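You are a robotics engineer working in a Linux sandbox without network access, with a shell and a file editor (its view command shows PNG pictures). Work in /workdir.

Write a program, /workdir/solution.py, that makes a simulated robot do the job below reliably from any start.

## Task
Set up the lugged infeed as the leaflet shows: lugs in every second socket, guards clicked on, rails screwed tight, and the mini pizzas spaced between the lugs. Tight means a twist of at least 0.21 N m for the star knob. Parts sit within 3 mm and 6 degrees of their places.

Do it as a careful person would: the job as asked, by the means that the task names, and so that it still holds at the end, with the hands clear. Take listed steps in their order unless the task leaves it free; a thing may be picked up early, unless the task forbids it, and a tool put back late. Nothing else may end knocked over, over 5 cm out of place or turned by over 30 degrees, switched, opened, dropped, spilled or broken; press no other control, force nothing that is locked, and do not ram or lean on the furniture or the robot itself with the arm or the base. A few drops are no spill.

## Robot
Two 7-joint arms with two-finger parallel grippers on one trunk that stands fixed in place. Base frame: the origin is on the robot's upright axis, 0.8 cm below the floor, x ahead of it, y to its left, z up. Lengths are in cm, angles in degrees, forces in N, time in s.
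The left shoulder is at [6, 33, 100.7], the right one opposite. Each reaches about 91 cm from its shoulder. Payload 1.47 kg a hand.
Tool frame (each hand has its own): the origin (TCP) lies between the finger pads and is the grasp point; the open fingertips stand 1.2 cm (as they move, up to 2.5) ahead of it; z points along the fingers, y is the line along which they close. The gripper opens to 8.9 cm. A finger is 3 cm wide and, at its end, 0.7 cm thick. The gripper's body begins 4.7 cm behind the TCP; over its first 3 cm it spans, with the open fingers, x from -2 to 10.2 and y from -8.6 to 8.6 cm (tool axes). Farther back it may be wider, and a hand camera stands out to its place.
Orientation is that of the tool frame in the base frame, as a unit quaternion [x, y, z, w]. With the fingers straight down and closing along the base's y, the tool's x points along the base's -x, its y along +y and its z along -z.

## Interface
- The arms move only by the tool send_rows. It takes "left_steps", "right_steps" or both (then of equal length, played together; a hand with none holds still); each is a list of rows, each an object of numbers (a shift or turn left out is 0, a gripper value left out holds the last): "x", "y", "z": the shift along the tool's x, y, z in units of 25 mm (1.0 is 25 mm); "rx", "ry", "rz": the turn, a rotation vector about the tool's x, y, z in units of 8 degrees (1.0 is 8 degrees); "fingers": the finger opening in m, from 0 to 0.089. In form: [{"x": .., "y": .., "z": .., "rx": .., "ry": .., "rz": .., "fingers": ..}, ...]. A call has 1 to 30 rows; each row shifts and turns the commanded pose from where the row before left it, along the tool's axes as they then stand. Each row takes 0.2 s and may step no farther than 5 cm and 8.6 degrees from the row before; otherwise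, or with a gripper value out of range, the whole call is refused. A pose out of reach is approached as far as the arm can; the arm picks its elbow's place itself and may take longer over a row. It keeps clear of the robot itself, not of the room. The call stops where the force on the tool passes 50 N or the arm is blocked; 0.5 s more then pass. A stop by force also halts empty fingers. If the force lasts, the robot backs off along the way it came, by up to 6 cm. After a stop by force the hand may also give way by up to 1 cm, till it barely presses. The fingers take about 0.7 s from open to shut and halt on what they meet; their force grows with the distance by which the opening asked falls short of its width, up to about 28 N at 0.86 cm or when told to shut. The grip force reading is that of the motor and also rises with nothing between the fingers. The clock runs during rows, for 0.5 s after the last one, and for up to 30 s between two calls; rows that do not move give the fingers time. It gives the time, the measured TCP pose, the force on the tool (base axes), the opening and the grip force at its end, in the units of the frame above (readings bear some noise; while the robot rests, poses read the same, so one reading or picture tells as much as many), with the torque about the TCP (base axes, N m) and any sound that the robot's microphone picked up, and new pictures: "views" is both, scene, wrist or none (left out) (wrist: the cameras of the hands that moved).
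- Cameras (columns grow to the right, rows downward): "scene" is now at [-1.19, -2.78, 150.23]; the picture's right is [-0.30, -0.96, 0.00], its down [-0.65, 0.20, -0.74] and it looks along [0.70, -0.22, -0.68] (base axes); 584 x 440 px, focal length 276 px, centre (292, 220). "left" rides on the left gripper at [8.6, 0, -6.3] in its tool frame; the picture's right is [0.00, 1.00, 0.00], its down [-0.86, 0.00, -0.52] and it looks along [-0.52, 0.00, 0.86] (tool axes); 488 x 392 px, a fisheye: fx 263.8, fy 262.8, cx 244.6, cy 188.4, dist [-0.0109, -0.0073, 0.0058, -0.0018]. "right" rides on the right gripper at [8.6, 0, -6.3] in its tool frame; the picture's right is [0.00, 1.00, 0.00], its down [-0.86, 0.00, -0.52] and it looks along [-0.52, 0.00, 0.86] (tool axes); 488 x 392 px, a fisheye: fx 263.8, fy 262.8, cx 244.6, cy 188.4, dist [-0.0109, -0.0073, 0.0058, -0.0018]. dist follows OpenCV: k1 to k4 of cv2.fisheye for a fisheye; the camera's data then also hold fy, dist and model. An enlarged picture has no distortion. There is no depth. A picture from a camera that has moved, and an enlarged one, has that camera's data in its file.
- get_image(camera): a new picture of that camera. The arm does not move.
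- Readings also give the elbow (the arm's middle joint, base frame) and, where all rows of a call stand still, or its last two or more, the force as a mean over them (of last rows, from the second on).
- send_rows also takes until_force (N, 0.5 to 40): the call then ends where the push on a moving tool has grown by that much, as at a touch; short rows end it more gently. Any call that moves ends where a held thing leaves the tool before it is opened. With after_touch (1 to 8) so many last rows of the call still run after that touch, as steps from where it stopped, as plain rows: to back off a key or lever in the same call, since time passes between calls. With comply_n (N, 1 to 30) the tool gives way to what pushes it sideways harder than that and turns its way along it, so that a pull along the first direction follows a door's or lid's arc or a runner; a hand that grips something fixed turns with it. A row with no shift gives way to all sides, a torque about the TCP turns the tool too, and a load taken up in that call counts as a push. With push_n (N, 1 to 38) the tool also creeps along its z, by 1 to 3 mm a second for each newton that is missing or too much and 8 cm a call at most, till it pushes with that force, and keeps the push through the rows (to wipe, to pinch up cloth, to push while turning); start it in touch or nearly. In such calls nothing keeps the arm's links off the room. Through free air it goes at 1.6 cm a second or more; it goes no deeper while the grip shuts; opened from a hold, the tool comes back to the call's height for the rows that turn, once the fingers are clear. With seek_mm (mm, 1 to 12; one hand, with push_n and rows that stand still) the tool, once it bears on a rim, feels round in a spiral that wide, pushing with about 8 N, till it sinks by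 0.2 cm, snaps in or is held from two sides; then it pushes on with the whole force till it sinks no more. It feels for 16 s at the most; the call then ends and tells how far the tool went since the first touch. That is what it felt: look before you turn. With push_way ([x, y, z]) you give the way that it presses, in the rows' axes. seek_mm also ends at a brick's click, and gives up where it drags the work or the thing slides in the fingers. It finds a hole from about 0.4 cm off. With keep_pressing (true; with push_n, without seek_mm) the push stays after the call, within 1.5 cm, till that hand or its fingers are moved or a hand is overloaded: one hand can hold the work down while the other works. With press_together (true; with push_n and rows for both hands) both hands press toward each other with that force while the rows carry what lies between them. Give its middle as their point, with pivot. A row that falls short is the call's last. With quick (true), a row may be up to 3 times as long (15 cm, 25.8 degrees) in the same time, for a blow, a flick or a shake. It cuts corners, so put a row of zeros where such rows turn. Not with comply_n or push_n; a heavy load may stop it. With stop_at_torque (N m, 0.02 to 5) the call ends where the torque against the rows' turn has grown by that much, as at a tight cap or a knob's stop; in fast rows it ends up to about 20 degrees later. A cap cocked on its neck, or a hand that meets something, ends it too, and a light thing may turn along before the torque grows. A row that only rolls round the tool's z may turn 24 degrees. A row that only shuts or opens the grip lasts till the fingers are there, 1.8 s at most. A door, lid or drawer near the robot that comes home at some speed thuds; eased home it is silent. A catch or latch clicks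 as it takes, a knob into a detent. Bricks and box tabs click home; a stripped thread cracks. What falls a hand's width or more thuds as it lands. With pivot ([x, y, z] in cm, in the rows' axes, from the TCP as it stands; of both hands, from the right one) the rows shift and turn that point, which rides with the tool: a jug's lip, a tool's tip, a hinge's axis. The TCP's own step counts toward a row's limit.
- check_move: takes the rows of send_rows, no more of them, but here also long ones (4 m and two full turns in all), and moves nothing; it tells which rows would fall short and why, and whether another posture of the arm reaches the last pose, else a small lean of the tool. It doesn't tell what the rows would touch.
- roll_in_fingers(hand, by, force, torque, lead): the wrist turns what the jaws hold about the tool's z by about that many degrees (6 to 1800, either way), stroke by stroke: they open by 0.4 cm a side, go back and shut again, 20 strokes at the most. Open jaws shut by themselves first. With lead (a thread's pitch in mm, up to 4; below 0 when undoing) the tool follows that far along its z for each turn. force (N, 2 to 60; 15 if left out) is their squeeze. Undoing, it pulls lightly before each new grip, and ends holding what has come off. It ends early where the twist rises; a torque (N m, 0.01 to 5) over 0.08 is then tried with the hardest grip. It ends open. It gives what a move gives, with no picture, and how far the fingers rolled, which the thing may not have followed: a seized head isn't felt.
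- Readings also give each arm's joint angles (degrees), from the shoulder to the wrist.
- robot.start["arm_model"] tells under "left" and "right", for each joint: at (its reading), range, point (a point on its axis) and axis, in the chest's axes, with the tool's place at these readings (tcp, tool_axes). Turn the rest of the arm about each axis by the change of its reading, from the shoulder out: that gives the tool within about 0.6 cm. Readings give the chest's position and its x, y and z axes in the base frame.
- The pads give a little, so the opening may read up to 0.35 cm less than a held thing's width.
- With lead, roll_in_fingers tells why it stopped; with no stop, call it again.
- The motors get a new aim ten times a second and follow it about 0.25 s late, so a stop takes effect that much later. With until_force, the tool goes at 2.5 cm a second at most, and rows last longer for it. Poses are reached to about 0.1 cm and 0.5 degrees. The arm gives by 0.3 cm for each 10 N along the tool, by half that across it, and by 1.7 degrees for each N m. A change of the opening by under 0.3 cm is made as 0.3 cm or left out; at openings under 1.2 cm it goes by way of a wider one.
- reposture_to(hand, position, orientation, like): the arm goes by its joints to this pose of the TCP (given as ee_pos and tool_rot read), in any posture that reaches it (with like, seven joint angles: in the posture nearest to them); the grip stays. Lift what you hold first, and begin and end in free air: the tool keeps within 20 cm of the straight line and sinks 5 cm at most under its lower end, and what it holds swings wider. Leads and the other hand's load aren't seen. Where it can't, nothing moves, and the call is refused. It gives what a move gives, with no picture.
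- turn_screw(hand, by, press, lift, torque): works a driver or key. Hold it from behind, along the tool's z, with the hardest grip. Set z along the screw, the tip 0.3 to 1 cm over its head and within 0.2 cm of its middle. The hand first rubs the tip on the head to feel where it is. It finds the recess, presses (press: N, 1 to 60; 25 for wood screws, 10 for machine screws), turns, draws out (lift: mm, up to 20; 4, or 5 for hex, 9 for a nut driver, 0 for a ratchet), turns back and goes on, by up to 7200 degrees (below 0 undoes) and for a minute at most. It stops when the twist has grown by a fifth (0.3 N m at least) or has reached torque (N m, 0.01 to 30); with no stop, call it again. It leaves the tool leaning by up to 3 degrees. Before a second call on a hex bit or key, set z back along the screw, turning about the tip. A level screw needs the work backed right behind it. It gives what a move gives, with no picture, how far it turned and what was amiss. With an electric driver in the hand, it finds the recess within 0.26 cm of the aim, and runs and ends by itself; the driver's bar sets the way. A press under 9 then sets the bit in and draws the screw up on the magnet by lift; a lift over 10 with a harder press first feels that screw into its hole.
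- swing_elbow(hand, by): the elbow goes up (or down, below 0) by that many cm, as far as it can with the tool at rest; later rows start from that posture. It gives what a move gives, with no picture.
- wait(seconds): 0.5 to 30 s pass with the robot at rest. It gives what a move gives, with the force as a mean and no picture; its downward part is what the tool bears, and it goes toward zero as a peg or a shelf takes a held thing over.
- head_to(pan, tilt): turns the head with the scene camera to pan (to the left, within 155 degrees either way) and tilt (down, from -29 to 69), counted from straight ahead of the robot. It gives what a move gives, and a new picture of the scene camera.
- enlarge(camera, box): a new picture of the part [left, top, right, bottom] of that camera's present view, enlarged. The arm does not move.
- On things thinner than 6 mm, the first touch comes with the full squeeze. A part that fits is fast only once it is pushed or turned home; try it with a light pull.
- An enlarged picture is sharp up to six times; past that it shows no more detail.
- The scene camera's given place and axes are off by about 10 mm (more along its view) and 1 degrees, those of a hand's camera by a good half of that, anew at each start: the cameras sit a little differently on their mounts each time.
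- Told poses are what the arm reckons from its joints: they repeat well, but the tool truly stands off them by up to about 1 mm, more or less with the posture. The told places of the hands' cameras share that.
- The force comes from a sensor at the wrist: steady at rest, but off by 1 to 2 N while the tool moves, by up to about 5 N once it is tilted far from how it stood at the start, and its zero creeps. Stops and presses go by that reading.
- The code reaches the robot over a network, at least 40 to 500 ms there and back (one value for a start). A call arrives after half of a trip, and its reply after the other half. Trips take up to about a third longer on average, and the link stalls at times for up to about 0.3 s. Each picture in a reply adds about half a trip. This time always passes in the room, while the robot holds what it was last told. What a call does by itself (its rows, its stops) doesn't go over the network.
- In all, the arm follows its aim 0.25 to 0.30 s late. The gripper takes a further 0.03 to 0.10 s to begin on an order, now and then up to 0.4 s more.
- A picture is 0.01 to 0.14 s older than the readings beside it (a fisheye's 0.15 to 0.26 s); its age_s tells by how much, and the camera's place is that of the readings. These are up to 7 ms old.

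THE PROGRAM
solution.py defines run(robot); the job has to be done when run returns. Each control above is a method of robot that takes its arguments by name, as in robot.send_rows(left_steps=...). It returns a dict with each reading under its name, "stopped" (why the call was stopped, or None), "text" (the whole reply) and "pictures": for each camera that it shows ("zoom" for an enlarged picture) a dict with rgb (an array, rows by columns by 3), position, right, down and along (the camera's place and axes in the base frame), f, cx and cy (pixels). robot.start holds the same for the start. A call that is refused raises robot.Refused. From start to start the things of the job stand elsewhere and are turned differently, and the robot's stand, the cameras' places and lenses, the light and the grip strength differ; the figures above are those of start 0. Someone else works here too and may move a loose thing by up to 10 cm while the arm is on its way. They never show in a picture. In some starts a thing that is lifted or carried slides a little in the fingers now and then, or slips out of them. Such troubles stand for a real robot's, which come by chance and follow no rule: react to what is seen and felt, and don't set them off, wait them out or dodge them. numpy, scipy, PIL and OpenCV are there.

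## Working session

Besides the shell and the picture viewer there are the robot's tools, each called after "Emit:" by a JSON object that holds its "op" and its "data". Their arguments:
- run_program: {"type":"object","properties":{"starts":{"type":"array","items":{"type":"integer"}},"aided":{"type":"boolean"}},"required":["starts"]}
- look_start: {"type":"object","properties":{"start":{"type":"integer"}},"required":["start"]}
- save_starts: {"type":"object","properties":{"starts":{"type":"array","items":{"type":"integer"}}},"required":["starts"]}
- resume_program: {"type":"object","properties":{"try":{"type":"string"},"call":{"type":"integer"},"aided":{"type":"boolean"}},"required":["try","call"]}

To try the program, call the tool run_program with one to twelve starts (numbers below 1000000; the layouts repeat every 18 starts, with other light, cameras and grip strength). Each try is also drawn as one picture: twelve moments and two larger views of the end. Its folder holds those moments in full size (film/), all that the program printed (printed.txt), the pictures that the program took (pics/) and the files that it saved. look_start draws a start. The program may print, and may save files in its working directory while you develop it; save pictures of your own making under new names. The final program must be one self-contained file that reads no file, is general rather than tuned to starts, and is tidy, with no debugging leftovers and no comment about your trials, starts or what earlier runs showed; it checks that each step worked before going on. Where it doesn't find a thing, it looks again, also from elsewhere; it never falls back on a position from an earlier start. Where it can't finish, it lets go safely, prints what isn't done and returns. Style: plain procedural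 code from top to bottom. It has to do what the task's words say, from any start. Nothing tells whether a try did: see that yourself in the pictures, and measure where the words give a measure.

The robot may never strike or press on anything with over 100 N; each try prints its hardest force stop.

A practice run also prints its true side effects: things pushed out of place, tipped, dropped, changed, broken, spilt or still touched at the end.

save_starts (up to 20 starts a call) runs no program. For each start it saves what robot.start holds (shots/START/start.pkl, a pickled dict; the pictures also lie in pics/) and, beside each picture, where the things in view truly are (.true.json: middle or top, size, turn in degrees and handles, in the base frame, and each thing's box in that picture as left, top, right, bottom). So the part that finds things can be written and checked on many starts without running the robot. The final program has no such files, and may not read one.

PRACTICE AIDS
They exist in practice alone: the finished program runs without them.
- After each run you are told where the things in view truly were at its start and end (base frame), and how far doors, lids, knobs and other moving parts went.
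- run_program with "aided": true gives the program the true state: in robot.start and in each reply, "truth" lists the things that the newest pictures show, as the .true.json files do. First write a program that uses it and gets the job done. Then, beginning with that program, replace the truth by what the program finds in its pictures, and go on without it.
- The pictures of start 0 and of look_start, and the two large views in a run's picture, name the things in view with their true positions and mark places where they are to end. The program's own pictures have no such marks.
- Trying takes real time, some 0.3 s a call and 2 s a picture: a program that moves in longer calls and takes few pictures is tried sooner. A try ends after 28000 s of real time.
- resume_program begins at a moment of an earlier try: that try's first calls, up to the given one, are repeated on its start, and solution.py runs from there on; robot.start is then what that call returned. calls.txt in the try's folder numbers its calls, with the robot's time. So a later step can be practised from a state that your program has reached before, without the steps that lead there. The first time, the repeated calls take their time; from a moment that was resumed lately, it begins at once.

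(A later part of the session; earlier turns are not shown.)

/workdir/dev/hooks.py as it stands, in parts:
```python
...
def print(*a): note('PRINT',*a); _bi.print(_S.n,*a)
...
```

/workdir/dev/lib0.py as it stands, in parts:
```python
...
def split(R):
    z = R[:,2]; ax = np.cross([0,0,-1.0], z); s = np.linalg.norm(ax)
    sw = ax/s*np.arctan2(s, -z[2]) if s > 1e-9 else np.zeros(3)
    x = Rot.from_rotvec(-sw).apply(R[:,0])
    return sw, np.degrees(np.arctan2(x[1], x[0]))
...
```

```bash
cd /workdir && cut -c1-230 runs/014_start0/log.txt | head -120
```

```text
   5     10   bed_in_scene .  -> (0.74,(65.57,-19.67,78.00 y-96.0 t0.0)) 
   5     10  find_bed <<run_path>._R object at 0x7f20919f0590> list2  -> (65.57,-19.67,78.00 y-96.0 t0.0) 
   7     17  go right (60.92,-19.21,101.25 y-6.0 t152.0) 8.90  -> None at(0.11,-4.68,23.20 y90.1 t151.9) F[ 0.46 -0.55  0.4 ] T[0.04 0.05 0.04] w8.88 g0.0 J[-12   0  29 119 -18  36  35]
   8     17  adjust right list1  -> 0.01 
   8     17       [11] [-0. -0.  0.] [-0.   -0.08 -0.  ] (66.00,-17.33,78.78 y-95.8 t0.0) -95.85
  11     23  go right (59.06,-16.65,84.72 y-5.8 t148.0) 8.90  -> None at(0.02,-6.97,6.01 y89.9 t148.0) F[ 0.67 -0.64  0.5 ] T[0.04 0.08 0.06] w8.88 g0.0 J[ 52  18 -36 132 -33   6  58]
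  12     23  adjust right list2  -> 0.01 
  12     23       [11, 3] [ 0.01  0.33 -0.18] [ 0.54 -0.12  0.2 ] (66.01,-17.32,79.00 y-96.0 t0.0) -96.05
  15     28  go right (66.41,2.72,88.58 y-6.0 t180.0) 8.90  -> None at(-19.98,-1.70,9.62 y89.9 t179.8) F[ 0.1   0.01 -0.1 ] T[-0.01 -0.01  0.  ] w8.88 g0.0 J[31 58 -1 43  1 80 37]
  16     28  adjust right list3  -> 0.01 
  16     28       [11, 3, 3] [ 0.01  0.46 -0.39] [ 0.55 -0.07 -0.22] (65.87,-17.34,79.21 y-95.6 t0.0) -95.63
  19     34  go right (62.20,-37.10,88.79 y-5.6 t180.0) 8.90  -> None at(20.03,-1.64,9.61 y89.9 t179.7) F[0.18 0.22 0.  ] T[-0.02  0.01  0.  ] w8.88 g0.1 J[ -4  22   0 101   0  56   2]
  20     34  adjust right list4  -> 0.01 
  20     34       [11, 3, 3, 3] [ 0.02  0.52 -0.72] [ 0.4  -0.07  0.3 ] (65.76,-17.37,79.54 y-96.2 t0.0) -96.15
  23     39  go right (63.46,-38.95,89.12 y83.8 t180.0) 8.90  -> None at(21.68,0.07,9.61 y180.0 t179.9) F[0.19 0.12 0.4 ] T[-0.02  0.02  0.01] w8.88 g0.0 J[ -8  25   2  97  -1  58 -89]
  24     39  adjust right list5  -> 0.01 
  24     39       [11, 3, 3, 3, 3] [ 0.3   0.53 -0.72] [ 0.45 -0.07  0.3 ] (65.75,-17.65,79.55 y-96.2 t0.0) -96.15
  27     45  go right (67.73,0.54,89.13 y83.8 t180.0) 8.90  -> None at(-18.34,0.07,9.63 y179.8 t179.8) F[0.19 0.12 0.  ] T[-0.02  0.01  0.  ] w8.88 g0.1 J[ 28  58   2  41  -2  81 -55]
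  28     45  adjust right list6  -> 0.01 
  28     45       [11, 3, 3, 3, 3, 3] [ 0.3   0.52 -0.73] [ 0.46 -0.07  0.31] (65.76,-17.65,79.55 y-96.2 t0.0) -96.16
  31     52  go right (68.06,3.93,89.14 y-96.1 t175.0) 8.90  -> None at(-21.70,0.01,9.62 y0.2 t175.0) F[-0.3  -0.03 -0.1 ] T[ 0.02 -0.06  0.02] w8.88 g0.0 J[ 32  57  -3  45   3  74 126]
  32     52  adjust right list7  -> 0.01 
  32     52       [11, 3, 3, 3, 3, 3, 3] [ 0.27  0.54 -0.71] [ 0.42 -0.03  0.27] (65.71,-17.66,79.53 y-96.1 t0.0) -96.13
  35     57  go right (63.73,-35.85,89.12 y-96.1 t180.0) 8.90  -> None at(18.28,-0.04,9.67 y0.1 t179.8) F[ 0.   0.  -0.1] T[-0.02 -0.01  0.  ] w8.88 g0.1 J[-2 24 -1 97  1 58 93]
  36     57  adjust right list8  -> 0.01 
  36     57       [11, 3, 3, 3, 3, 3, 3, 3] [ 0.25  0.56 -0.73] [ 0.42 -0.03  0.31] (65.70,-17.65,79.56 y-96.2 t0.0) -96.16
  40     64  go left (62.16,-9.11,101.42 y-6.0 t152.0) 8.90  -> None at(-10.12,-4.49,23.42 y90.1 t152.1) F[-0.42  0.16  0.3 ] T[-0.06 -0.05 -0.02] w8.88 g0.0 J[ 49  29 -11  79 -14  50  42]
  41     64  adjust left list1  -> 0.01 
  41     64       [11] [ 0. -0.  0.] [ 0.   -0.02 -0.  ] (65.63,-16.99,78.18 y-96.1 t0.0) -96.09
  44     68  go left (60.44,-6.23,84.12 y-6.1 t145.0) 8.90  -> None at(-10.15,-6.23,5.99 y90.1 t145.0) F[-0.1  -0.01  0.4 ] T[-0.04 -0.02  0.  ] w8.88 g0.0 J[ 60  35 -25 105 -24  14  58]
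  45     68  adjust left list2  -> 0.01 
  45     68       [11, 3] [ 0.01 -0.28 -0.05] [ 0.2   0.02 -0.15] (66.03,-17.10,78.21 y-95.9 t0.0) -95.94
  48     72  go left (66.66,3.10,87.86 y-5.9 t180.0) 8.90  -> None at(-20.17,-1.51,9.65 y90.1 t179.8) F[ 0.2   0.02 -0.5 ] T[-0.    0.02  0.  ] w8.88 g0.0 J[27 48 -1 62  0 71 20]
  49     72  adjust left list3  -> 0.01 
  49     72       [11, 3, 3] [ 0.02 -0.21 -1.12] [-0.19  0.02 -0.38] (65.82,-17.07,79.27 y-95.7 t0.0) -95.7
  52     76  go left (64.37,-16.77,88.92 y-4.8 t165.0) 8.90  -> None at(-0.12,-1.45,9.69 y91.0 t164.9) F[ 0.07  0.31 -0.6 ] T[-0.03 -0.02  0.  ] w8.88 g0.1 J[40 59  1 44 -1 62 35]
  53     76  adjust left list4  -> 0.01 
  53     76       [11, 3, 3, 3] [ 0.53 -0.2  -1.22] [-0.34 -0.01  0.01] (65.63,-17.55,79.36 y-96.1 t0.0) -96.1
  56     81  go left (65.33,-18.99,89.01 y82.2 t160.0) 8.90  -> None at(1.42,-0.15,9.66 y178.3 t160.0) F[ 0.51 -0.05 -0.7 ] T[0.04 0.04 0.02] w8.88 g0.1 J[ 42  61  -3  43   3  56 124]
  57     81  adjust left list5  -> 0.01 
  57     81       [11, 3, 3, 3, 3] [ 0.55 -0.22 -1.24] [-0.33 -0.01 -0.02] (65.66,-17.58,79.36 y-96.1 t0.0) -96.07
  60     84  go left (67.47,0.87,89.01 y83.9 t180.0) 8.90  -> None at(-18.56,-0.22,9.67 y-179.9 t179.6) F[-0.34 -0.54 -0.3 ] T[ 0.09 -0.05 -0.01] w8.88 g0.0 J[ 28  53   0  50   0  77 112]
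  61     84  adjust left list6  -> 0.01 
  61     84       [11, 3, 3, 3, 3, 3] [ 0.56 -0.3  -1.21] [-0.37 -0.01  0.06] (65.71,-17.59,79.31 y-96.2 t0.0) -96.16
  64     91  go left (68.16,3.74,88.96 y-96.2 t180.0) 8.90  -> None at(-21.45,0.11,9.69 y0.1 t179.8) F[ 0.61 -0.04  0.1 ] T[ 0.01  0.09 -0.02] w8.88 g0.0 J[ 24  51   3  54  -3  75 -70]
  65     91  adjust left list7  -> 0.01 
  65     91       [11, 3, 3, 3, 3, 3, 3] [ 0.54 -0.31 -1.27] [-0.42 -0.02  0.09] (65.70,-17.55,79.36 y-96.2 t0.0) -96.18
  69     97  go left (66.00,-16.11,89.01 y-97.3 t163.0) 8.90  -> None at(-1.42,0.21,9.75 y-1.2 t162.8) F[-0.1  -0.01  0.1 ] T[-0.01 -0.01  0.  ] w8.88 g0.0 J[ 39  60   0  44  -1  59 -57]
  70     97  adjust left list8  -> 0.01 
  70     97       [11, 3, 3, 3, 3, 3, 3, 3] [ 0.56 -0.32 -1.25] [-0.36 -0.03 -0.04] (65.75,-17.56,79.34 y-96.1 t0.0) -96.06
  72    102   go left (60.93,22.32,92.31 y-6.1 t155.0) 8.90  -> None at(-39.20,-8.98,12.99 y89.8 t155.0) F[ 0.02 -0.2  -0.1 ] T[0.02 0.   0.  ] w8.88 g0.0 J[ 17   6  -6 127  -4  22   9]
  73    102  look_over . -39 -4  -> None 
  73    102      parts knob(-8.36,-12.58,-4.70 y-62.8 t0.0) guard(-21.51,-14.59,-4.70 y179.1 t0.0) lug(-41.95,-8.45,-4.10 y179.7 t0.0) lug(-41.99,-4.03,-4.10 y179.9 t0.0) lug(-41.99,0.43,-4.10 y-179.5 t0.0) lug(-37.00,-8.54,-4.10 
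  73    102  > fit . lug (25.00,0.00,-1.40 y0.0 t0.0) 
  73    102   route . lug(-37.02,0.48,-4.10 y177.4 t0.0) (25.00,0.00,-1.40 y0.0 t0.0)  -> leg[left c49 grasp(0.00,0.14,5.27 y-90.0 t172.0) end(-10.00,0.00,-1.40 y180.0 t0.0) False ] 
  73    102   > pick left lug(-37.02,0.48,-4.10 y177.4 t0.0) grasp(0.00,0.14,5.27 y-90.0 t172.0) 
  75    108     travel left (69.44,19.30,86.79 y-8.7 t172.0) 4.80  -> None at(-37.03,-0.16,7.45 y87.3 t172.1) F[ 0.13 -0.29  0.2 ] T[0.03 0.01 0.  ] w8.88 g0.1 J[14 34 -3 88  2 50  3]
  77    110    go left (69.44,19.30,84.47 y-8.7 t172.0) 2.30  -> None at(-37.04,-0.19,5.11 y87.3 t172.1) F[0.18 0.22 0.  ] T[-0.04  0.02  0.  ] w2.27 g0.1 J[14 36 -3 89  2 47  3]
  78    110    inspect left lug(-37.02,0.48,-4.10 y177.4 t0.0)  -> True 
  78    110        q 0.94
  78    110        now lug(-36.97,0.45,-4.10 y178.5 t0.0)
  78    110        true [-36.83   0.57  -1.64] 0.1 0
  81    115    check_hold left 1.00  -> None at(-36.97,0.31,1.17 y88.4 t172.1) F[ 0.22 -0.18  0.4 ] T[0.03 0.02 0.  ] w1.01 g27.7 J[15 41 -3 89  2 43  4]
  82    116   pick  -> (-0.58,0.00,5.24 y-90.0 t172.1) 
  82    116   > put left lug(-36.97,0.45,-4.10 y178.5 t0.0) (-0.58,0.00,5.24 y-90.0 t172.1) leg[left c49 grasp(0.00,0.14,5.27 y-90.0 t172.0) end(-10.00,0.00,-1.40 y180.0 t0.0) False ] 
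  84    121    travel left (66.66,-7.59,87.21 y-6.0 t172.1) 6.70  -> None at(-9.99,-0.15,7.95 y90.0 t172.1) F[ 0.5   0.05 -0.3 ] T[-0.01  0.07  0.01] w1.01 g28.1 J[36 57 -1 49 -3 68 30]
  84    121    check_hold left 1.00  -> None at(-9.99,-0.15,7.95 y90.0 t172.1) F[ 0.5   0.05 -0.3 ] T[-0.01  0.07  0.01] w1.01 g28.1 J[36 57 -1 49 -3 68 30]
  86    124    lower left (66.66,-7.59,83.21 y-6.0 t172.1)  -> 1.10 at(-10.01,-0.18,4.97 y90.0 t172.1) F[ 0.24 -0.38  0.2 ] T[-0.01  0.02  0.02] w1.01 g27.5 J[36 58 -1 52 -3 64 30]
  86    124    check_hold left 1.00  -> None at(-10.01,-0.18,4.97 y90.0 t172.1) F[ 0.24 -0.38  0.2 ] T[-0.01  0.02  0.02] w1.01 g27.5 J[36 58 -1 52 -3 64 30]
  89    129    lower left (66.67,-7.43,83.21 y-6.0 t172.1)  -> 1.17 at(-10.09,-0.12,5.04 y90.0 t172.1) F[ 0.53 -0.25  0.2 ] T[-0.01 -0.02  0.  ] w1.01 g28.0 J[35 57 -1 52 -3 64 30]
  89    129    check_hold left 1.00  -> None at(-10.09,-0.12,5.04 y90.0 t172.1) F[ 0.53 -0.25  0.2 ] T[-0.01 -0.02  0.  ] w1.01 g28.0 J[35 57 -1 52 -3 64 30]
  92    132    lower left (66.80,-7.52,83.21 y-6.0 t172.1)  -> 1.29 at(-10.15,-0.06,5.16 y90.0 t172.0) F[ 0.45 -0.46  0.7 ] T[-0.01  0.07  0.01] w1.01 g27.7 J[35 58 -1 52 -3 64 30]
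  92    132    check_hold left 1.00  -> None at(-10.15,-0.06,5.16 y90.0 t172.0) F[ 0.45 -0.46  0.7 ] T[-0.01  0.07  0.01] w1.01 g27.7 J[35 58 -1 52 -3 64 30]
  95    136    lower left (66.53,-7.49,83.21 y-6.0 t172.1)  -> 1.08 at(-10.02,-0.20,4.95 y90.0 t172.0) F[ 0.14 -0.39  0.4 ] T[ 0.   -0.02 -0.01] w1.01 g28.1 J[36 57 -1 52 -3 63 30]
  95    136    check_hold left 1.00  -> None at(-10.02,-0.20,4.95 y90.0 t172.0) F[ 0.14 -0.39  0.4 ] T[ 0.   -0.02 -0.01] w1.01 g28.1 J[36 57 -1 52 -3 63 30]
  98    140    lower left (66.79,-7.68,83.21 y-6.0 t172.1)  -> 1.25 at(-10.05,-0.09,5.12 y90.0 t172.1) F[-0.   -0.91  0.3 ] T[-0.    0.01  0.01] w1.01 g28.0 J[35 58 -1 51 -3 64 30]
  98    140    check_hold left 1.00  -> None at(-10.05,-0.09,5.12 y90.0 t172.1) F[-0.   -0.91  0.3 ] T[-0.    0.01  0.01] w1.01 g28.0 J[35 58 -1 51 -3 64 30]
 101    145    lower left (66.51,-7.65,83.21 y-6.0 t172.1)  -> 0.04 at(-9.96,-0.20,3.91 y90.0 t172.0) F[-0.95  0.4   0.7 ] T[ 0.04  0.06 -0.01] w1.01 g28.1 J[35 58 -1 53 -3 62 30]
 101    145    check_hold left 1.00  -> None at(-9.96,-0.20,3.91 y90.0 t172.0) F[-0.95  0.4   0.7 ] T[ 0.04  0.06 -0.01] w1.01 g28.1 J[35 58 -1 53 -3 62 30]
 103    148    let_go left 2.30  -> None at(-9.91,-0.73,7.79 y90.0 t172.0) F[ 0.02 -0.2   0.3 ] T[0.02 0.   0.  ] w2.27 g0.2 J[36 54 -1 53 -3 66 30]
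 104    148   inspect left lug(-10.00,0.00,-1.40 y179.9 t0.0)  -> True 
 104    148       q 1.0
 104    148       now lug(-9.88,-0.07,-1.40 y-179.9 t0.0)
 104    148       true [-9.82  0.02  1.06] 0.1 0
 104    148   route . lug(-9.88,-0.07,-1.40 y-179.9 t0.0) (25.00,0.00,-1.40 y0.0 t0.0)  -> leg[right c17 grasp(0.00,0.00,5.09 y-90.0 t180.0) end(25.00,0.00,-1.40 y180.0 t0.0) True 0] 
 104    148   > pick right lug(-9.88,-0.07,-1.40 y-179.9 t0.0) grasp(0.00,0.00,5.09 y-90.0 t180.0) 
 111    160    go right (66.69,-7.82,87.24 y-6.1 t180.0) 2.30  -> None at(-9.89,-0.09,7.59 y89.8 t179.7) F[-0.13  0.29 -0.5 ] T[-0.06 -0.03  0.  ] w2.27 g0.0 J[22 42  1 72 -1 65 29]
 112    160    inspect right lug(-9.88,-0.07,-1.40 y-179.9 t0.0)  -> True 
 112    160        q 1.0
 112    160        now lug(-9.89,0.08,-1.40 y179.9 t0.0)
 112    160        true [-9.91  0.04  0.84] 0.2 0
 115    165    check_hold right 1.00  -> None at(-9.96,0.04,3.67 y90.0 t179.5) F[-1.32  0.16  0.1 ] T[-0.    0.04  0.01] w1.01 g28.1 J[22 45  1 74 -1 60 29]
 116    166   pick  -> (-0.00,0.00,5.07 y-90.0 t179.5) 
 116    166   > put right lug(-9.89,0.08,-1.40 y179.9 t0.0) (-0.00,0.00,5.07 y-90.0 t179.5) leg[right c17 grasp(0.00,0.00,5.09 y-90.0 t180.0) end(25.00,0.00,-1.40 y180.0 t0.0) True 0] 
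 119    172    travel right (62.98,-42.51,87.23 y-6.2 t179.5) 6.70  -> None at(25.02,-0.03,7.63 y90.1 t179.5) F[-0.02  0.2  -0.1 ] T[-0.03 -0.02  0.  ] w1.01 g27.5 J[-4 26 -6 99  3 55 -6]
 119    172    check_hold right 1.00  -> None at(25.02,-0.03,7.63 y90.1 t179.5) F[-0.02  0.2  -0.1 ] T[-0.03 -0.02  0.  ] w1.01 g27.5 J[-4 26 -6 99  3 55 -6]
 121    177    lower right (62.98,-42.51,83.23 y-6.2 t179.5)  -> -0.05 at(24.99,0.03,3.62 y90.1 t179.5) F[ 0.11 -0.09  0.7 ] T[-0.04 -0.01  0.01] w1.01 g27.4 J[ -5  29  -6 101   4  50  -6]
 121    177    check_hold right 1.00  -> None at(24.99,0.03,3.62 y90.1 t179.5) F[ 0.11 -0.09  0.7 ] T[-0.04 -0.01  0.01] w1.01 g27.4 J[ -5  29  -6 101   4  50  -6]
 123    179    let_go right 2.30  -> None at(25.00,-0.01,7.63 y90.1 t179.5) F[-0.29 -0.13 -0.1 ] T[ 0.02 -0.05  0.01] w2.27 g0.1 J[-4 26 -6 99  3 55 -6]
 124    179   inspect right lug(25.00,0.00,-1.40 y-179.9 t0.0)  -> True 
 124    179       q 1.0
 124    179       now lug(24.97,-0.02,-1.40 y180.0 t0.0)
 124    179       true [25.   -0.02  0.84] 0.2 0
 124    179  > fit . lug (15.00,0.00,-1.40 y0.0 t0.0) 
 124    179   route . lug(-37.01,-3.97,-4.10 y-174.9 t0.0) (15.00,0.00,-1.40 y0.0 t0.0)  -> leg[right c32 grasp(0.00,0.49,5.50 y-90.0 t150.0) end(15.00,0.00,-1.40 y180.0 t0.0) True 0] 
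 124    179   > pick right lug(-37.01,-3.97,-4.10 y-174.9 t0.0) grasp(0.00,0.49,5.50 y-90.0 t150.0) 
 127    184    go right (63.23,19.62,84.42 y-1.1 t150.0) 2.30  -> None at(-36.82,-6.43,4.81 y95.0 t150.2) F[ 0.23 -0.28  0.3 ] T[0.04 0.01 0.01] w2.27 g0.2 J[ 55  60 -14  55 -15  47  59]
 128    184    inspect right lug(-37.01,-3.97,-4.10 y-174.9 t0.0)  -> True 
 128    184        q 1.0
 128    184        now lug(-37.07,-4.00,-4.10 y179.9 t0.0)
 128    184        true [-36.94  -3.98  -1.86] 0.2 0
 131    189    check_hold right 1.00  -> None at(-37.13,-4.44,1.38 y89.9 t150.2) F[ 0.36 -0.56  0.3 ] T[0.06 0.04 0.02] w1.01 g27.7 J[ 52  73 -15  37 -13  54  62]
 132    191   pick  -> (-2.34,0.00,4.98 y-90.0 t150.2) 
 132    191   > put right lug(-37.07,-4.00,-4.10 y179.9 t0.0) (-2.34,0.00,4.98 y-90.0 t150.2) leg[right c32 grasp(0.00,0.49,5.50 y-90.0 t150.0) end(15.00,0.00,-1.40 y180.0 t0.0) True 0] 
 135    199    travel right (63.65,-32.52,87.64 y-6.2 t150.2) 6.70  -> None at(14.98,-0.38,8.08 y90.0 t150.3) F[ 0.24 -0.38  0.3 ] T[0.02 0.03 0.02] w1.01 g28.0 J[ 14  14 -13 129  -5   8  13]
 135    199    check_hold right 1.00  -> None at(14.98,-0.38,8.08 y90.0 t150.3) F[ 0.24 -0.38  0.3 ] T[0.02 0.03 0.02] w1.01 g28.0 J[ 14  14 -13 129  -5   8  13]
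 137    202    lower right (63.65,-32.52,83.64 y-6.2 t150.2)  -> 1.09 at(14.96,-0.37,5.17 y90.2 t150.2) F[ 0.08 -0.7   0.3 ] T[0.02 0.02 0.02] w1.01 g27.5 J[ 13  18 -13 130  -5   3  13]
 137    202    check_hold right 1.00  -> None at(14.96,-0.37,5.17 y90.2 t150.2) F[ 0.08 -0.7   0.3 ] T[0.02 0.02 0.02] w1.01 g27.5 J[ 13  18 -13 130  -5   3  13]
 140    206    lower right (63.67,-32.36,83.64 y-6.2 t150.2)  -> 1.01 at(14.89,-0.42,5.09 y90.2 t150.2) F[ 0.65 -0.43  0.2 ] T[0.05 0.05 0.04] w1.01 g28.6 J[ 14  18 -13 130  -5   3  13]
 140    206    check_hold right 1.00  -> None at(14.89,-0.42,5.09 y90.2 t150.2) F[ 0.65 -0.43  0.2 ] T[0.05 0.05 0.04] w1.01 g28.6 J[ 14  18 -13 130  -5   3  13]
```

```bash
cd /workdir && cat > dev/summ.py <<'EOF'
import sys,re
# one line per leg: part, arm, pitch, taps, result
for d in sys.argv[1:]:
    print('==',d); out=''
    cal={}
    L=open(f'/workdir/runs/{d}/log.txt').read().splitlines()
    for i,l in enumerate(L):
        b=l[12:].strip(); n=l[:4].strip()
        if b.startswith('adjust'): cal[b.split()[1]]=b.split('->')[1]+L[i+1][12:].strip()
        elif b.startswith('> fit') or b.startswith('> lay') or b.startswith('> draw'):
            for k,v in cal.items(): print(k,v)
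            cal={}
            if out: print(out)
            m=re.search(r'\((-?[\d.]+),(-?[\d.]+)',b); out=f'{n} {" ".join(b.split("(")[0].split()[1:])} {float(m[1]):.0f},{float(m[2]):.0f}:' if m else f'{n} {b}'
        elif b.startswith('route'):
            m=re.search(r'leg\[(\w)\w+ c(\S+) grasp\(.*?t([\d.]+)\)',b); out+=f' [{m[1]}{180-float(m[3]):.0f}]' if m else ' [none]'
        elif b.startswith('lower'): out+=' '+b.split('->')[1].split()[0]
        elif b.startswith('q '): out+=' q'+b[2:]
        elif b.startswith(('PRINT','STOP','REFUSED')): out+=f' <{n} {b[:70]}>'
        elif b.startswith('HEARD'): out+=' '+b[15:-2]
        elif b.startswith('look_over'): out+=' L'
        elif b.startswith('END') or 'Error' in l or 'Unfinished' in l: out+='\n'+l
    print(out)
EOF
python3 dev/summ.py 014_start0 014_start1 014_start5 014_start17
```

```text
== 014_start0
right  0.01[11, 3, 3, 3, 3, 3, 3, 3] [ 0.25  0.56 -0.73] [ 0.42 -0.03  0.31] (65.70,-17.65,79.56 y-96.2 t0.0) -96.16
left  0.01[11, 3, 3, 3, 3, 3, 3, 3] [ 0.56 -0.32 -1.25] [-0.36 -0.03 -0.04] (65.75,-17.56,79.34 y-96.1 t0.0) -96.06
 L
73 fit . lug 25,0: [l8] q0.94 1.10 1.17 1.29 1.08 1.25 0.04 q1.0 [r0] q1.0 -0.05 q1.0
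124 fit . lug 15,0: [r30] q1.0 1.09 1.01 1.15 -0.03 q1.0
149 fit . lug 5,0: [r22] q1.0 0.99 1.11 1.19 -0.09 q1.0
173 fit . lug -5,0: [l16] q1.0 -0.00 q1.0
192 fit . lug -15,0: [l4] q1.0 1.06 1.09 1.30 0.01 q1.0
218 fit . lug -25,0: [l0] q1.0 1.03 1.14 1.28 -0.01 q1.0 L L L L L
261 fit . guard 29,0: [r0] q0.98 0.13 0.17 snap q0.99
283 fit . guard -29,0: [l0] q1.0 0.13 0.37 snap q0.84
309 fit . pizza -20,0: [r4] q0.94 -0.11 q0.85
325 fit . pizza -10,0: [r0] q0.01 <331 PRINT Trying again: the pizza is not where it was.> L [r0] q0.75 <346 STOP stopped in row 5 (right hand): the held thing left the tool; the > <346 PRINT Trying again: stopped in row 5 (right hand): the held thing left> L [r0] q0.75 <365 STOP stopped in row 5 (right hand): the held thing left the tool; the > -0.27 q0.9
368 fit . pizza 0,0: [r0] q0.75 -0.16 q0.84
386 fit . pizza 10,0: [r0] q0.71 -0.19 q0.87
403 fit . pizza 20,0: [r0] q0.76 -0.17 q0.79
 419    608  END cpu 19
== 014_start1
right  0.02[11, 3, 3, 3, 2, 3, 3, 3] [-0.46  0.06 -0.61] [-0.21  0.07 -0.57] (66.85,-5.89,78.23 y-90.6 t0.0) -90.64
left  0.02[11, 3, 3, 3, 2, 3, 3, 3] [-0.44 -0.42 -0.46] [ 0.65  0.02 -0.34] (66.90,-5.79,78.48 y-90.8 t0.0) -90.77
 L
77 fit . lug 25,0: [l4] q0.93 -0.01 q1.0 [r0] q1.0 -0.01 q1.0
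113 fit . lug 15,0: [l4] q0.98 0.01 q1.0 [r0] q1.0 1.12 1.22 1.32 0.01 q1.0
159 fit . lug 5,0: [l12] q0.95 0.04 q1.0
179 fit . lug -5,0: [l0] q0.93 -0.01 q1.0
194 fit . lug -15,0: [l0] q1.0 0.03 q1.0
209 fit . lug -25,0: [l0] q1.0 1.07 1.10 1.26 0.00 q1.0 L L L L L
252 fit . guard 29,0: [r0] q1.0 0.77 0.12 0.19 snap q1.0
277 fit . guard -29,0: [l0] q0.65 -0.14 q0.99 [l0] q1.0 0.14 0.07 snap q0.83
319 fit . pizza -20,0: [r16] q0.89 -0.13 q0.9
335 fit . pizza -10,0: [r4] q0.69 -0.17 q0.83
354 fit . pizza 0,0: [r0] q0.6 -0.18 q0.82 [r0] q0.74 -0.18 q0.81 [r0] q0.79 -0.19 q0.64
402 fit . pizza 10,0: L [r0] q0.67 -0.14 q0.82
422 fit . pizza 20,0: [r0] q0.72 -0.14 q0.77
 440    637  END cpu 19
== 014_start5
right  0.01[8, 3, 3, 3, 3, 3, 3, 3] [0.17 0.18 0.62] [ 0.04  0.41 -0.67] (66.59,6.31,78.39 y-88.3 t0.0) -88.29
left  0.01[9, 3, 3, 3, 3, 3, 3, 3] [-0.46  0.01 -1.  ] [-0.11  0.71 -0.24] (66.57,6.35,78.37 y-88.2 t0.0) -88.24
 L
78 fit . lug 25,0: [l0] q1.0 1.02 1.11 1.26 0.01 q1.0 [r4] q1.0 -0.01 q1.0
123 fit . lug 15,0: [l12] q1.0 1.29 1.05 1.42 0.24 q1.0
150 fit . lug 5,0: [l0] q0.88 0.00 q1.0
166 fit . lug -5,0: [l0] q0.8 -0.00 q1.0
183 fit . lug -15,0: [l0] q0.95 -0.02 q1.0
199 fit . lug -25,0: [l0] q1.0 0.02 q1.0 L L L L L
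233 fit . guard 29,0: [r0] q1.0 0.82 0.81 0.85 0.15 0.19 snap q0.99
264 fit . guard -29,0: [l0] q0.99 0.15 0.23 snap <286 STOP stopped in row 2 (left hand): the held thing left the tool; the c> q0.98
290 fit . pizza -20,0: [r4] q0.97 -0.19 q0.87 [l0] q0.73 <318 STOP stopped in row 1 (left hand): the held thing left the tool; the c> <318 PRINT Trying again: stopped in row 1 (left hand): the held thing left > L [r4] q0.89 <339 STOP stopped in row 9 (right hand): the held thing left the tool; the > 1.21 q0.6 [l0] q0.43 <351 PRINT Trying again: the pizza is not where it was.> L L [r4] q0.78 2.68 q0.51 <379 PRINT Trying again: the pizza is not where it was put.> L L L L L L L L L L L L L L L L
    raise Unfinished(f"no loose {kind.name} was found")
<run_path>.Unfinished: no loose pizza was found
== 014_start17
right  0.01[11, 3, 3, 3, 3, 3, 3, 3] [-0.22  0.04 -0.23] [-0.21  0.08 -0.14] (50.80,-41.45,77.87 y-132.2 t0.0) -132.15
 L
40 fit . lug 25,0: [r8] q1.0 1.04 1.23 1.20 1.09 1.10 0.01 q1.0
71 fit . lug 15,0: [r0] q0.93 0.00 q1.0
88 fit . lug 5,0: [r0] q0.8 -0.01 q1.0
103 fit . lug -5,0: [r30] q1.0 1.08 1.34 1.16 1.16 1.11 0.03 q1.0
137 fit . lug -15,0: [r22] q1.0 0.01 q1.0
154 fit . lug -25,0: [r8] q1.0 -0.00 q1.0 L L L L L
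185 fit . guard 29,0: [r0] q1.0 0.81 1.24 0.91 0.96 0.83 0.13 0.40 snap q0.99
223 fit . guard -29,0: [r0] q0.0 <227 PRINT Trying again: the guard is not where it was.> L [r0] q1.0 0.12 0.43 snap q0.98
257 fit . pizza -20,0: [r0] q0.75 -0.15 q0.87
273 fit . pizza -10,0: L [r0] q0.7 -0.12 q0.8
293 fit . pizza 0,0: [r0] q0.74 -0.09 q0.81
311 fit . pizza 10,0: [r0] q0.81 -0.14 q0.87
329 fit . pizza 20,0: [r0] q0.69 -0.15 q0.83
 345    548  END cpu 15
```

```bash
cd /workdir && for s in 0 1 5 17; do grep -A3 "   inspect .* lug(.*-1.40" runs/014_start$s/log.txt | grep now | awk '{print $4}' | tr '\n' ' '; echo; done; awk '$1>=325 && $1<=367' runs/014_start0/log.txt | grep -v "parts\|> p" | cut -c1-200
```

```text
lug(-9.88,-0.07,-1.40 lug(-9.89,0.08,-1.40 lug(24.97,-0.02,-1.40 lug(14.91,0.03,-1.40 lug(4.91,0.02,-1.40 lug(-4.98,0.03,-1.40 lug(-14.94,-0.07,-1.40 lug(-24.95,-0.07,-1.40 
lug(0.05,0.06,-1.40 lug(0.04,-0.02,-1.40 lug(25.00,-0.05,-1.40 lug(0.07,0.04,-1.40 lug(0.04,-0.11,-1.40 lug(14.96,-0.05,-1.40 lug(4.98,0.03,-1.40 lug(-4.99,0.04,-1.40 lug(-14.97,0.01,-1.40 lug(-25.02,-0.06,-1.40 
lug(0.02,-0.05,-1.40 lug(-0.03,-0.08,-1.40 lug(25.00,0.01,-1.40 lug(15.00,-0.04,-1.40 lug(5.06,0.00,-1.40 lug(-5.00,0.03,-1.40 lug(-14.98,-0.02,-1.40 lug(-24.97,-0.01,-1.40 
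lug(25.04,0.00,-1.40 lug(14.99,0.01,-1.40 lug(5.00,0.04,-1.40 lug(-4.96,0.09,-1.40 lug(-15.01,0.05,-1.40 lug(-24.99,0.03,-1.40 
 325    480   inspect right pizza(-20.00,0.00,0.30 y-135.2 t0.0)  -> True 
 325    480       q 0.85
 325    480       now pizza(-19.97,-0.03,0.30 y-136.4 t0.0)
 325    480       true [-20.07   0.05   1.14] 74.2 0
 325    480  > fit . pizza (-10.00,0.00,0.30 y0.0 t0.0) spinach 
 325    480   route . pizza(40.11,-1.16,-3.90 y142.9 t0.0) (-10.00,0.00,0.30 y0.0 t0.0)  -> leg[right c1 grasp(0.00,0.00,2.50 y-75.0 t180.0) end(-10.00,0.00,0.30 y-135.0 t0.0) True 0] 
 330    486    go right (60.25,-57.41,82.15 y-28.3 t180.0) 6.50  -> None at(40.05,-1.21,2.55 y67.8 t179.5) F[ 0.11 -0.09  0.  ] T[0.01 0.01 0.  ] w6.52 g0.1 J[-24  33   0  96  -1  51   5]
 331    486    inspect right pizza(40.11,-1.16,-3.90 y142.9 t0.0)  -> False 
 331    486        q 0.01
 331    486        now pizza(40.11,-1.16,-3.90 y142.9 t0.0)
 331    486        true [42.8  -5.64 -3.06] 141.2 0
 331    486   PRINT Trying again: the pizza is not where it was.
 333    489   let_go right 7.72  -> None at(40.02,-1.21,6.52 y67.8 t179.5) F[ 0.22 -0.18 -0.1 ] T[0.03 0.02 0.  ] w7.73 g0.1 J[-24  30   0  94   0  56   5]
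 336    492    go right (55.09,-56.88,92.36 y-6.2 t155.0) 8.90  -> None at(40.11,-6.37,12.85 y90.0 t154.9) F[ 0.46 -0.55  0.2 ] T[0.07 0.06 0.04] w8.88 g0.1 J[-34   4   7 128  19  25 -37]
 337    492   look_over . 40.11 -1.16  -> None 
 337    492   route . pizza(42.73,-5.64,-3.90 y-173.6 t0.0) (-10.00,0.00,0.30 y0.0 t0.0)  -> leg[right c2 grasp(0.00,0.00,2.50 y-90.0 t180.0) end(-10.00,0.00,0.30 y-120.0 t0.0) True 0] 
 339    496     travel right (55.51,-59.53,86.82 y0.2 t180.0) 4.80  -> None at(42.75,-5.65,7.29 y96.5 t179.7) F[0.1  0.01 0.  ] T[-0.    0.01  0.  ] w8.88 g0.1 J[-28  23  -1 103   0  53 -29]
 341    498    go right (55.51,-59.53,82.15 y0.2 t180.0) 6.50  -> None at(42.75,-5.68,2.62 y96.6 t179.8) F[-0.17 -0.32  0.4 ] T[ 0.03 -0.04  0.  ] w6.47 g0.0 J[-28  27  -1 105   0  47 -29]
 342    498    inspect right pizza(42.73,-5.64,-3.90 y-173.6 t0.0)  -> True 
 342    498        q 0.75
 342    498        now pizza(42.81,-5.63,-3.90 y-174.3 t0.0)
 342    498        true [42.8  -5.64 -3.06] 141.2 0
 345    503    check_hold right 5.40  -> None at(42.78,-5.60,-1.30 y95.7 t179.9) F[-0.   -0.91  2.3 ] T[ 0.01  0.04 -0.01] w4.93 g2.7 J[-28  32  -1 106   0  42 -28]
 346    504    STOP stopped in row 5 (right hand): the held thing left the tool; the commanded pose is now the measured one
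 346    504   PRINT Trying again: stopped in row 5 (right hand): the held thing left the tool; the commanded pose is now the measured one.
 348    507   let_go right 6.32  -> None at(42.78,-5.67,5.01 y95.7 t179.8) F[ 0.3   0.03 -0.4 ] T[-0.    0.02 -0.01] w6.27 g0.2 J[-27  25  -1 104   0  51 -28]
 350    509     travel right (50.36,-59.09,92.36 y-6.2 t155.0) 4.80  -> None at(42.82,-10.83,12.77 y90.1 t155.1) F[ 0.45 -0.45  0.1 ] T[0.06 0.06 0.03] w6.27 g0.0 J[-33   0   1 133  24  27 -46]
 351    510    go right (50.36,-59.09,92.36 y-6.2 t155.0) 8.90  -> None at(42.82,-10.83,12.77 y90.1 t155.1) F[ 0.45 -0.45  0.1 ] T[0.04 0.06 0.03] w8.88 g0.0 J[-33   0   1 133  24  27 -46]
 352    510   look_over . 42.81 -5.63  -> None 
 352    510   route . pizza(42.71,-5.52,-3.90 y178.4 t0.0) (-10.00,0.00,0.30 y0.0 t0.0)  -> leg[right c2 grasp(0.00,0.00,2.50 y-75.0 t180.0) end(-10.00,0.00,0.30 y-135.0 t0.0) True 0] 
 354    514     travel right (55.63,-59.52,86.82 y7.2 t180.0) 4.80  -> None at(42.72,-5.57,7.19 y103.5 t180.0) F[0.39 0.14 0.2 ] T[-0.    0.04 -0.02] w8.88 g0.0 J[-28  23   0 103   0  54 -35]
 356    516    go right (55.63,-59.52,82.15 y7.2 t180.0) 6.50  -> None at(42.71,-5.51,2.63 y103.5 t180.0) F[0.24 0.53 0.6 ] T[-0.06  0.02  0.  ] w6.47 g0.1 J[-28  28   0 105   0  48 -35]
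 357    516    inspect right pizza(42.71,-5.52,-3.90 y178.4 t0.0)  -> True 
 357    516        q 0.75
 357    516        now pizza(42.86,-5.71,-3.90 y178.1 t0.0)
 357    516        true [42.79 -5.54 -3.06] 141.2 0
 360    521    check_hold right 5.40  -> None at(42.90,-5.69,-1.39 y102.9 t180.0) F[0.19 0.12 1.5 ] T[-0.01  0.03 -0.01] w4.87 g2.7 J[-28  32   0 106   0  42 -35]
 361    523   pick  -> (-0.01,0.00,2.51 y-75.2 t180.0) 
 363    529    travel right (66.78,-7.70,86.37 y53.8 t180.0) 5.30  -> None at(-10.02,0.02,6.79 y149.9 t180.0) F[0.2  0.02 0.1 ] T[ 0.01  0.01 -0.01] w4.79 g1.7 J[ 12  44  17  71 -13  66 -24]
 363    529    check_hold right 5.40  -> None at(-10.02,0.02,6.79 y149.9 t180.0) F[0.2  0.02 0.1 ] T[ 0.01  0.01 -0.01] w4.79 g1.7 J[ 12  44  17  71 -13  66 -24]
 365    533     STOP stopped in row 5 (right hand): the held thing left the tool; the commanded pose is now the measured one
 365    533    lower right (66.78,-7.70,82.52 y53.8 t180.0) 3  -> -0.27 at(-10.03,0.04,2.69 y150.0 t179.9) F[-0.53  0.24  2.  ] T[0.01 0.02 0.01] w4.79 g2.5 J[ 12  47  16  74 -14  61 -24]
 367    535    let_go right 5.90  -> None at(-9.97,0.01,6.68 y150.0 t179.9) F[ 0.3   0.03 -0.3 ] T[0.01 0.03 0.  ] w5.91 g0.1 J[ 12  44  17  72 -13  66 -25]
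```

```bash
cd /workdir && awk '$1>=276 && $1<=345' runs/014_start5/log.txt | grep -v "parts\|> p" | cut -c1-190
```

```text
 277    430    travel left (65.69,35.24,85.43 y91.8 t179.8) 5.30  -> None at(-28.86,0.05,7.06 y179.7 t179.7) F[0.  0.1 0.3] T[ 0.01 -0.01  0.  ] w5.0 g27.9 J[ 11  32 -16  94  11  56  83]
 277    430    check_hold left 5.00  -> None at(-28.86,0.05,7.06 y179.7 t179.7) F[0.  0.1 0.3] T[ 0.01 -0.01  0.  ] w5.0 g27.9 J[ 11  32 -16  94  11  56  83]
 279    434    lower left (65.69,35.24,81.43 y91.8 t179.8)  -> 0.15 at(-28.90,-0.02,3.21 y179.7 t179.8) F[-0.01 -0.2   0.7 ] T[ 0.03  0.02 -0.01] w5.0 g27.6 J[ 11  35 -16  95  12  51  82]
 279    434    check_hold left 5.00  -> None at(-28.90,-0.02,3.21 y179.7 t179.8) F[-0.01 -0.2   0.7 ] T[ 0.03  0.02 -0.01] w5.0 g27.6 J[ 11  35 -16  95  12  51  82]
 281    437    let_go left 6.20  -> None at(-28.91,-0.01,7.16 y179.7 t179.8) F[ 0.1 -0.1  0. ] T[0.04 0.01 0.  ] w6.19 g0.1 J[ 11  32 -17  94  11  56  83]
 284    442     lower left (65.68,35.25,83.17 y91.5 t179.8)  -> 0.23 at(-28.88,0.07,5.03 y179.7 t179.8) F[0.21 0.19 1.1 ] T[0.   0.05 0.  ] w1.94 g0.2 J[ 11  34 -16  94  11  54  82]
 285    446     HEARD ['heard: snap']
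 286    447     STOP stopped in row 2 (left hand): the held thing left the tool; the commanded pose is now the measured one
 288    448   inspect left guard(-28.90,0.00,0.30 y-0.3 t0.0)  -> True 
 288    448       q 0.98
 288    448       now guard(-28.90,-0.02,0.30 y-0.3 t0.0)
 288    448       true [-28.86  -0.08   1.43] 180.2 0
 290    453  SAVED
 290    453  > fit . pizza (-20.00,0.00,0.30 y0.0 t0.0) pepperoni 
 290    453   route . pizza(39.38,-10.87,-3.90 y176.9 t0.0) (-20.00,0.00,0.30 y0.0 t0.0)  -> leg[right c35 grasp(0.00,0.05,2.60 y-90.0 t176.0) end(0.00,0.00,0.30 y-120.0 t0.0) False ] 
 294    458    go right (56.57,-33.38,81.08 y-1.4 t176.0) 6.50  -> None at(39.44,-11.28,2.73 y86.9 t176.2) F[ 0.9  -0.03 -0.2 ] T[0.   0.13 0.  ] w6.52 g0.0 J[  0  18   0 124   0  35   1]
 295    458    inspect right pizza(39.38,-10.87,-3.90 y176.9 t0.0)  -> True 
 295    458        q 0.97
 295    458        now pizza(39.36,-11.04,-3.90 y175.5 t0.0)
 295    458        true [ 39.39 -10.98  -2.99] -13.7 0
 298    464    check_hold right 5.40  -> None at(39.46,-11.19,-1.16 y85.5 t176.2) F[0.52 0.58 1.  ] T[-0.1   0.06  0.01] w4.79 g1.6 J[  0  23   0 124   0  30   2]
 299    465   pick  -> (-0.04,0.00,2.74 y-89.9 t176.2) 
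 302    472    travel right (66.52,6.17,85.43 y61.7 t176.0) 5.30  -> None at(0.13,-0.11,7.07 y149.9 t176.0) F[ 0.7   0.08 -0.6 ] T[-0.01  0.09  0.  ] w4.79 g1.8 J[ 26  60  15  46 -12  72 -25
 302    472    check_hold right 5.40  -> None at(0.13,-0.11,7.07 y149.9 t176.0) F[ 0.7   0.08 -0.6 ] T[-0.01  0.09  0.  ] w4.79 g1.8 J[ 26  60  15  46 -12  72 -25]
 304    476    lower right (66.52,6.17,81.58 y61.7 t176.0) 3  -> -0.19 at(0.16,-0.06,3.00 y149.9 t176.0) F[0.32 0.69 1.7 ] T[-0.03  0.11  0.01] w4.79 g1.9 J[ 26  62  15  50 -12  66 -25]
 306    478    let_go right 5.90  -> None at(0.40,-0.24,6.87 y150.0 t176.0) F[ 0.41  0.29 -0.5 ] T[-0.05  0.07  0.01] w5.87 g0.1 J[ 26  59  15  48 -12  71 -25]
 307    478   inspect right pizza(0.00,0.00,0.30 y-120.1 t0.0)  -> True 
 307    478       q 0.87
 307    478       now pizza(0.05,0.03,0.30 y-120.6 t0.0)
 307    478       true [-0.09  0.01  1.21] 50.3 0
 307    478   route . pizza(0.05,0.03,0.30 y-120.6 t0.0) (-20.00,0.00,0.30 y0.0 t0.0)  -> leg[left c3 grasp(0.00,0.00,2.50 y150.0 t180.0) end(-20.00,0.00,0.30 y-120.0 t0.0) True 60] 
 313    489    go left (66.59,6.30,85.16 y-58.9 t180.0) 6.50  -> None at(0.04,0.12,6.78 y29.3 t179.9) F[ 0.49 -0.22  0.2 ] T[0.06 0.08 0.  ] w6.48 g0.1 J[ 24  45   0  71   0  64 -35]
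 314    489    inspect left pizza(0.05,0.03,0.30 y-120.6 t0.0)  -> True 
 314    489        q 0.73
 314    489        now pizza(-0.12,-0.00,0.30 y-120.2 t0.0)
 314    489        true [-0.05  0.04  1.23] 50.2 0
 317    494    check_hold left 5.40  -> None at(-0.09,0.07,2.84 y29.8 t179.7) F[-0.23 -0.99  2.6 ] T[0.03 0.02 0.  ] w4.9 g3.2 J[ 24  47   0  73   0  59 -35]
 318    495    STOP stopped in row 1 (left hand): the held thing left the tool; the commanded pose is now the measured one
 318    495   PRINT Trying again: stopped in row 1 (left hand): the held thing left the tool; the commanded pose is now the measured one.
 320    498   let_go left 5.92  -> None at(-0.18,-0.09,7.05 y29.8 t179.9) F[-0.32 -0.49  0.4 ] T[ 0.09 -0.03 -0.01] w5.9 g0.0 J[ 23  44   0  72   0  64 -35]
 323    503    go left (61.53,6.45,91.36 y1.8 t155.0) 8.90  -> None at(-0.21,-5.02,13.02 y90.0 t155.0) F[ 0.09 -0.4   0.5 ] T[ 0.04  0.01 -0.01] w8.89 g0.0 J[ 42  18 -15 111 -15  30  42]
 324    503   look_over . -0.12 -0.00  -> None 
 324    503   route . pizza(47.23,-12.75,-3.90 y-156.5 t0.0) (-20.00,0.00,0.30 y0.0 t0.0)  -> leg[right c35 grasp(0.02,0.04,2.60 y-120.0 t176.0) end(0.00,0.00,0.30 y-90.0 t0.0) False ] 
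 331    517    go right (54.93,-41.25,81.08 y-4.8 t176.0) 6.50  -> None at(47.18,-13.00,2.76 y83.5 t176.0) F[ 0.91  0.17 -0.3 ] T[-0.02  0.13  0.  ] w6.48 g0.0 J[-12  16   2 126   0  34  -5]
 332    517    inspect right pizza(47.23,-12.75,-3.90 y-156.5 t0.0)  -> True 
 332    517        q 0.89
 332    517        now pizza(47.14,-12.93,-3.90 y-155.6 t0.0)
 332    517        true [ 47.14 -12.81  -2.99] 86.3 0
 335    522    check_hold right 5.40  -> None at(47.21,-12.93,-1.16 y84.6 t175.6) F[ 0.69 -0.22  1.2 ] T[0.01 0.08 0.01] w4.79 g2.4 J[-12  21   2 126   0  28  -6]
 336    524   pick  -> (-0.21,0.00,2.73 y-119.7 t175.6) 
 338    530    travel right (66.60,6.32,85.43 y61.7 t176.0) 5.30  -> None at(-0.01,-0.02,7.12 y149.9 t176.1) F[ 0.71  0.28 -0.1 ] T[-0.05  0.1   0.  ] w4.79 g2.2 J[ 25  61  18  44 -15  73 -2
 338    530    check_hold right 5.40  -> None at(-0.01,-0.02,7.12 y149.9 t176.1) F[ 0.71  0.28 -0.1 ] T[-0.05  0.1   0.  ] w4.79 g2.2 J[ 25  61  18  44 -15  73 -24]
 339    532    STOP stopped in row 9 (right hand): the held thing left the tool; the commanded pose is now the measured one
 340    534    lower right (66.60,6.32,81.58 y61.7 t176.0) 3  -> 1.21 at(-0.01,0.06,4.40 y149.9 t176.3) F[1.01 0.17 0.2 ] T[-0.04  0.15  0.01] w4.75 g2.0 J[ 25  62  18  46 -15  69 -24]
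 342    536    let_go right 5.90  -> None at(0.23,-0.17,8.48 y149.9 t176.1) F[ 0.71  0.18 -0.5 ] T[-0.04  0.11  0.01] w5.87 g0.1 J[ 25  60  18  44 -15  74 -24]
 343    536   inspect right pizza(0.00,0.00,0.30 y-90.4 t0.0)  -> True 
 343    536       q 0.6
 343    536       now pizza(-0.04,0.05,0.30 y-90.4 t0.0)
 343    536       true [-0.09  0.01  1.21] 50.3 0
 343    536   route . pizza(-0.04,0.05,0.30 y-90.4 t0.0) (-20.00,0.00,0.30 y0.0 t0.0)  -> leg[left c3 grasp(0.00,0.00,2.50 y120.0 t180.0) end(-20.00,0.00,0.30 y-90.0 t0.0) True 60] 
```

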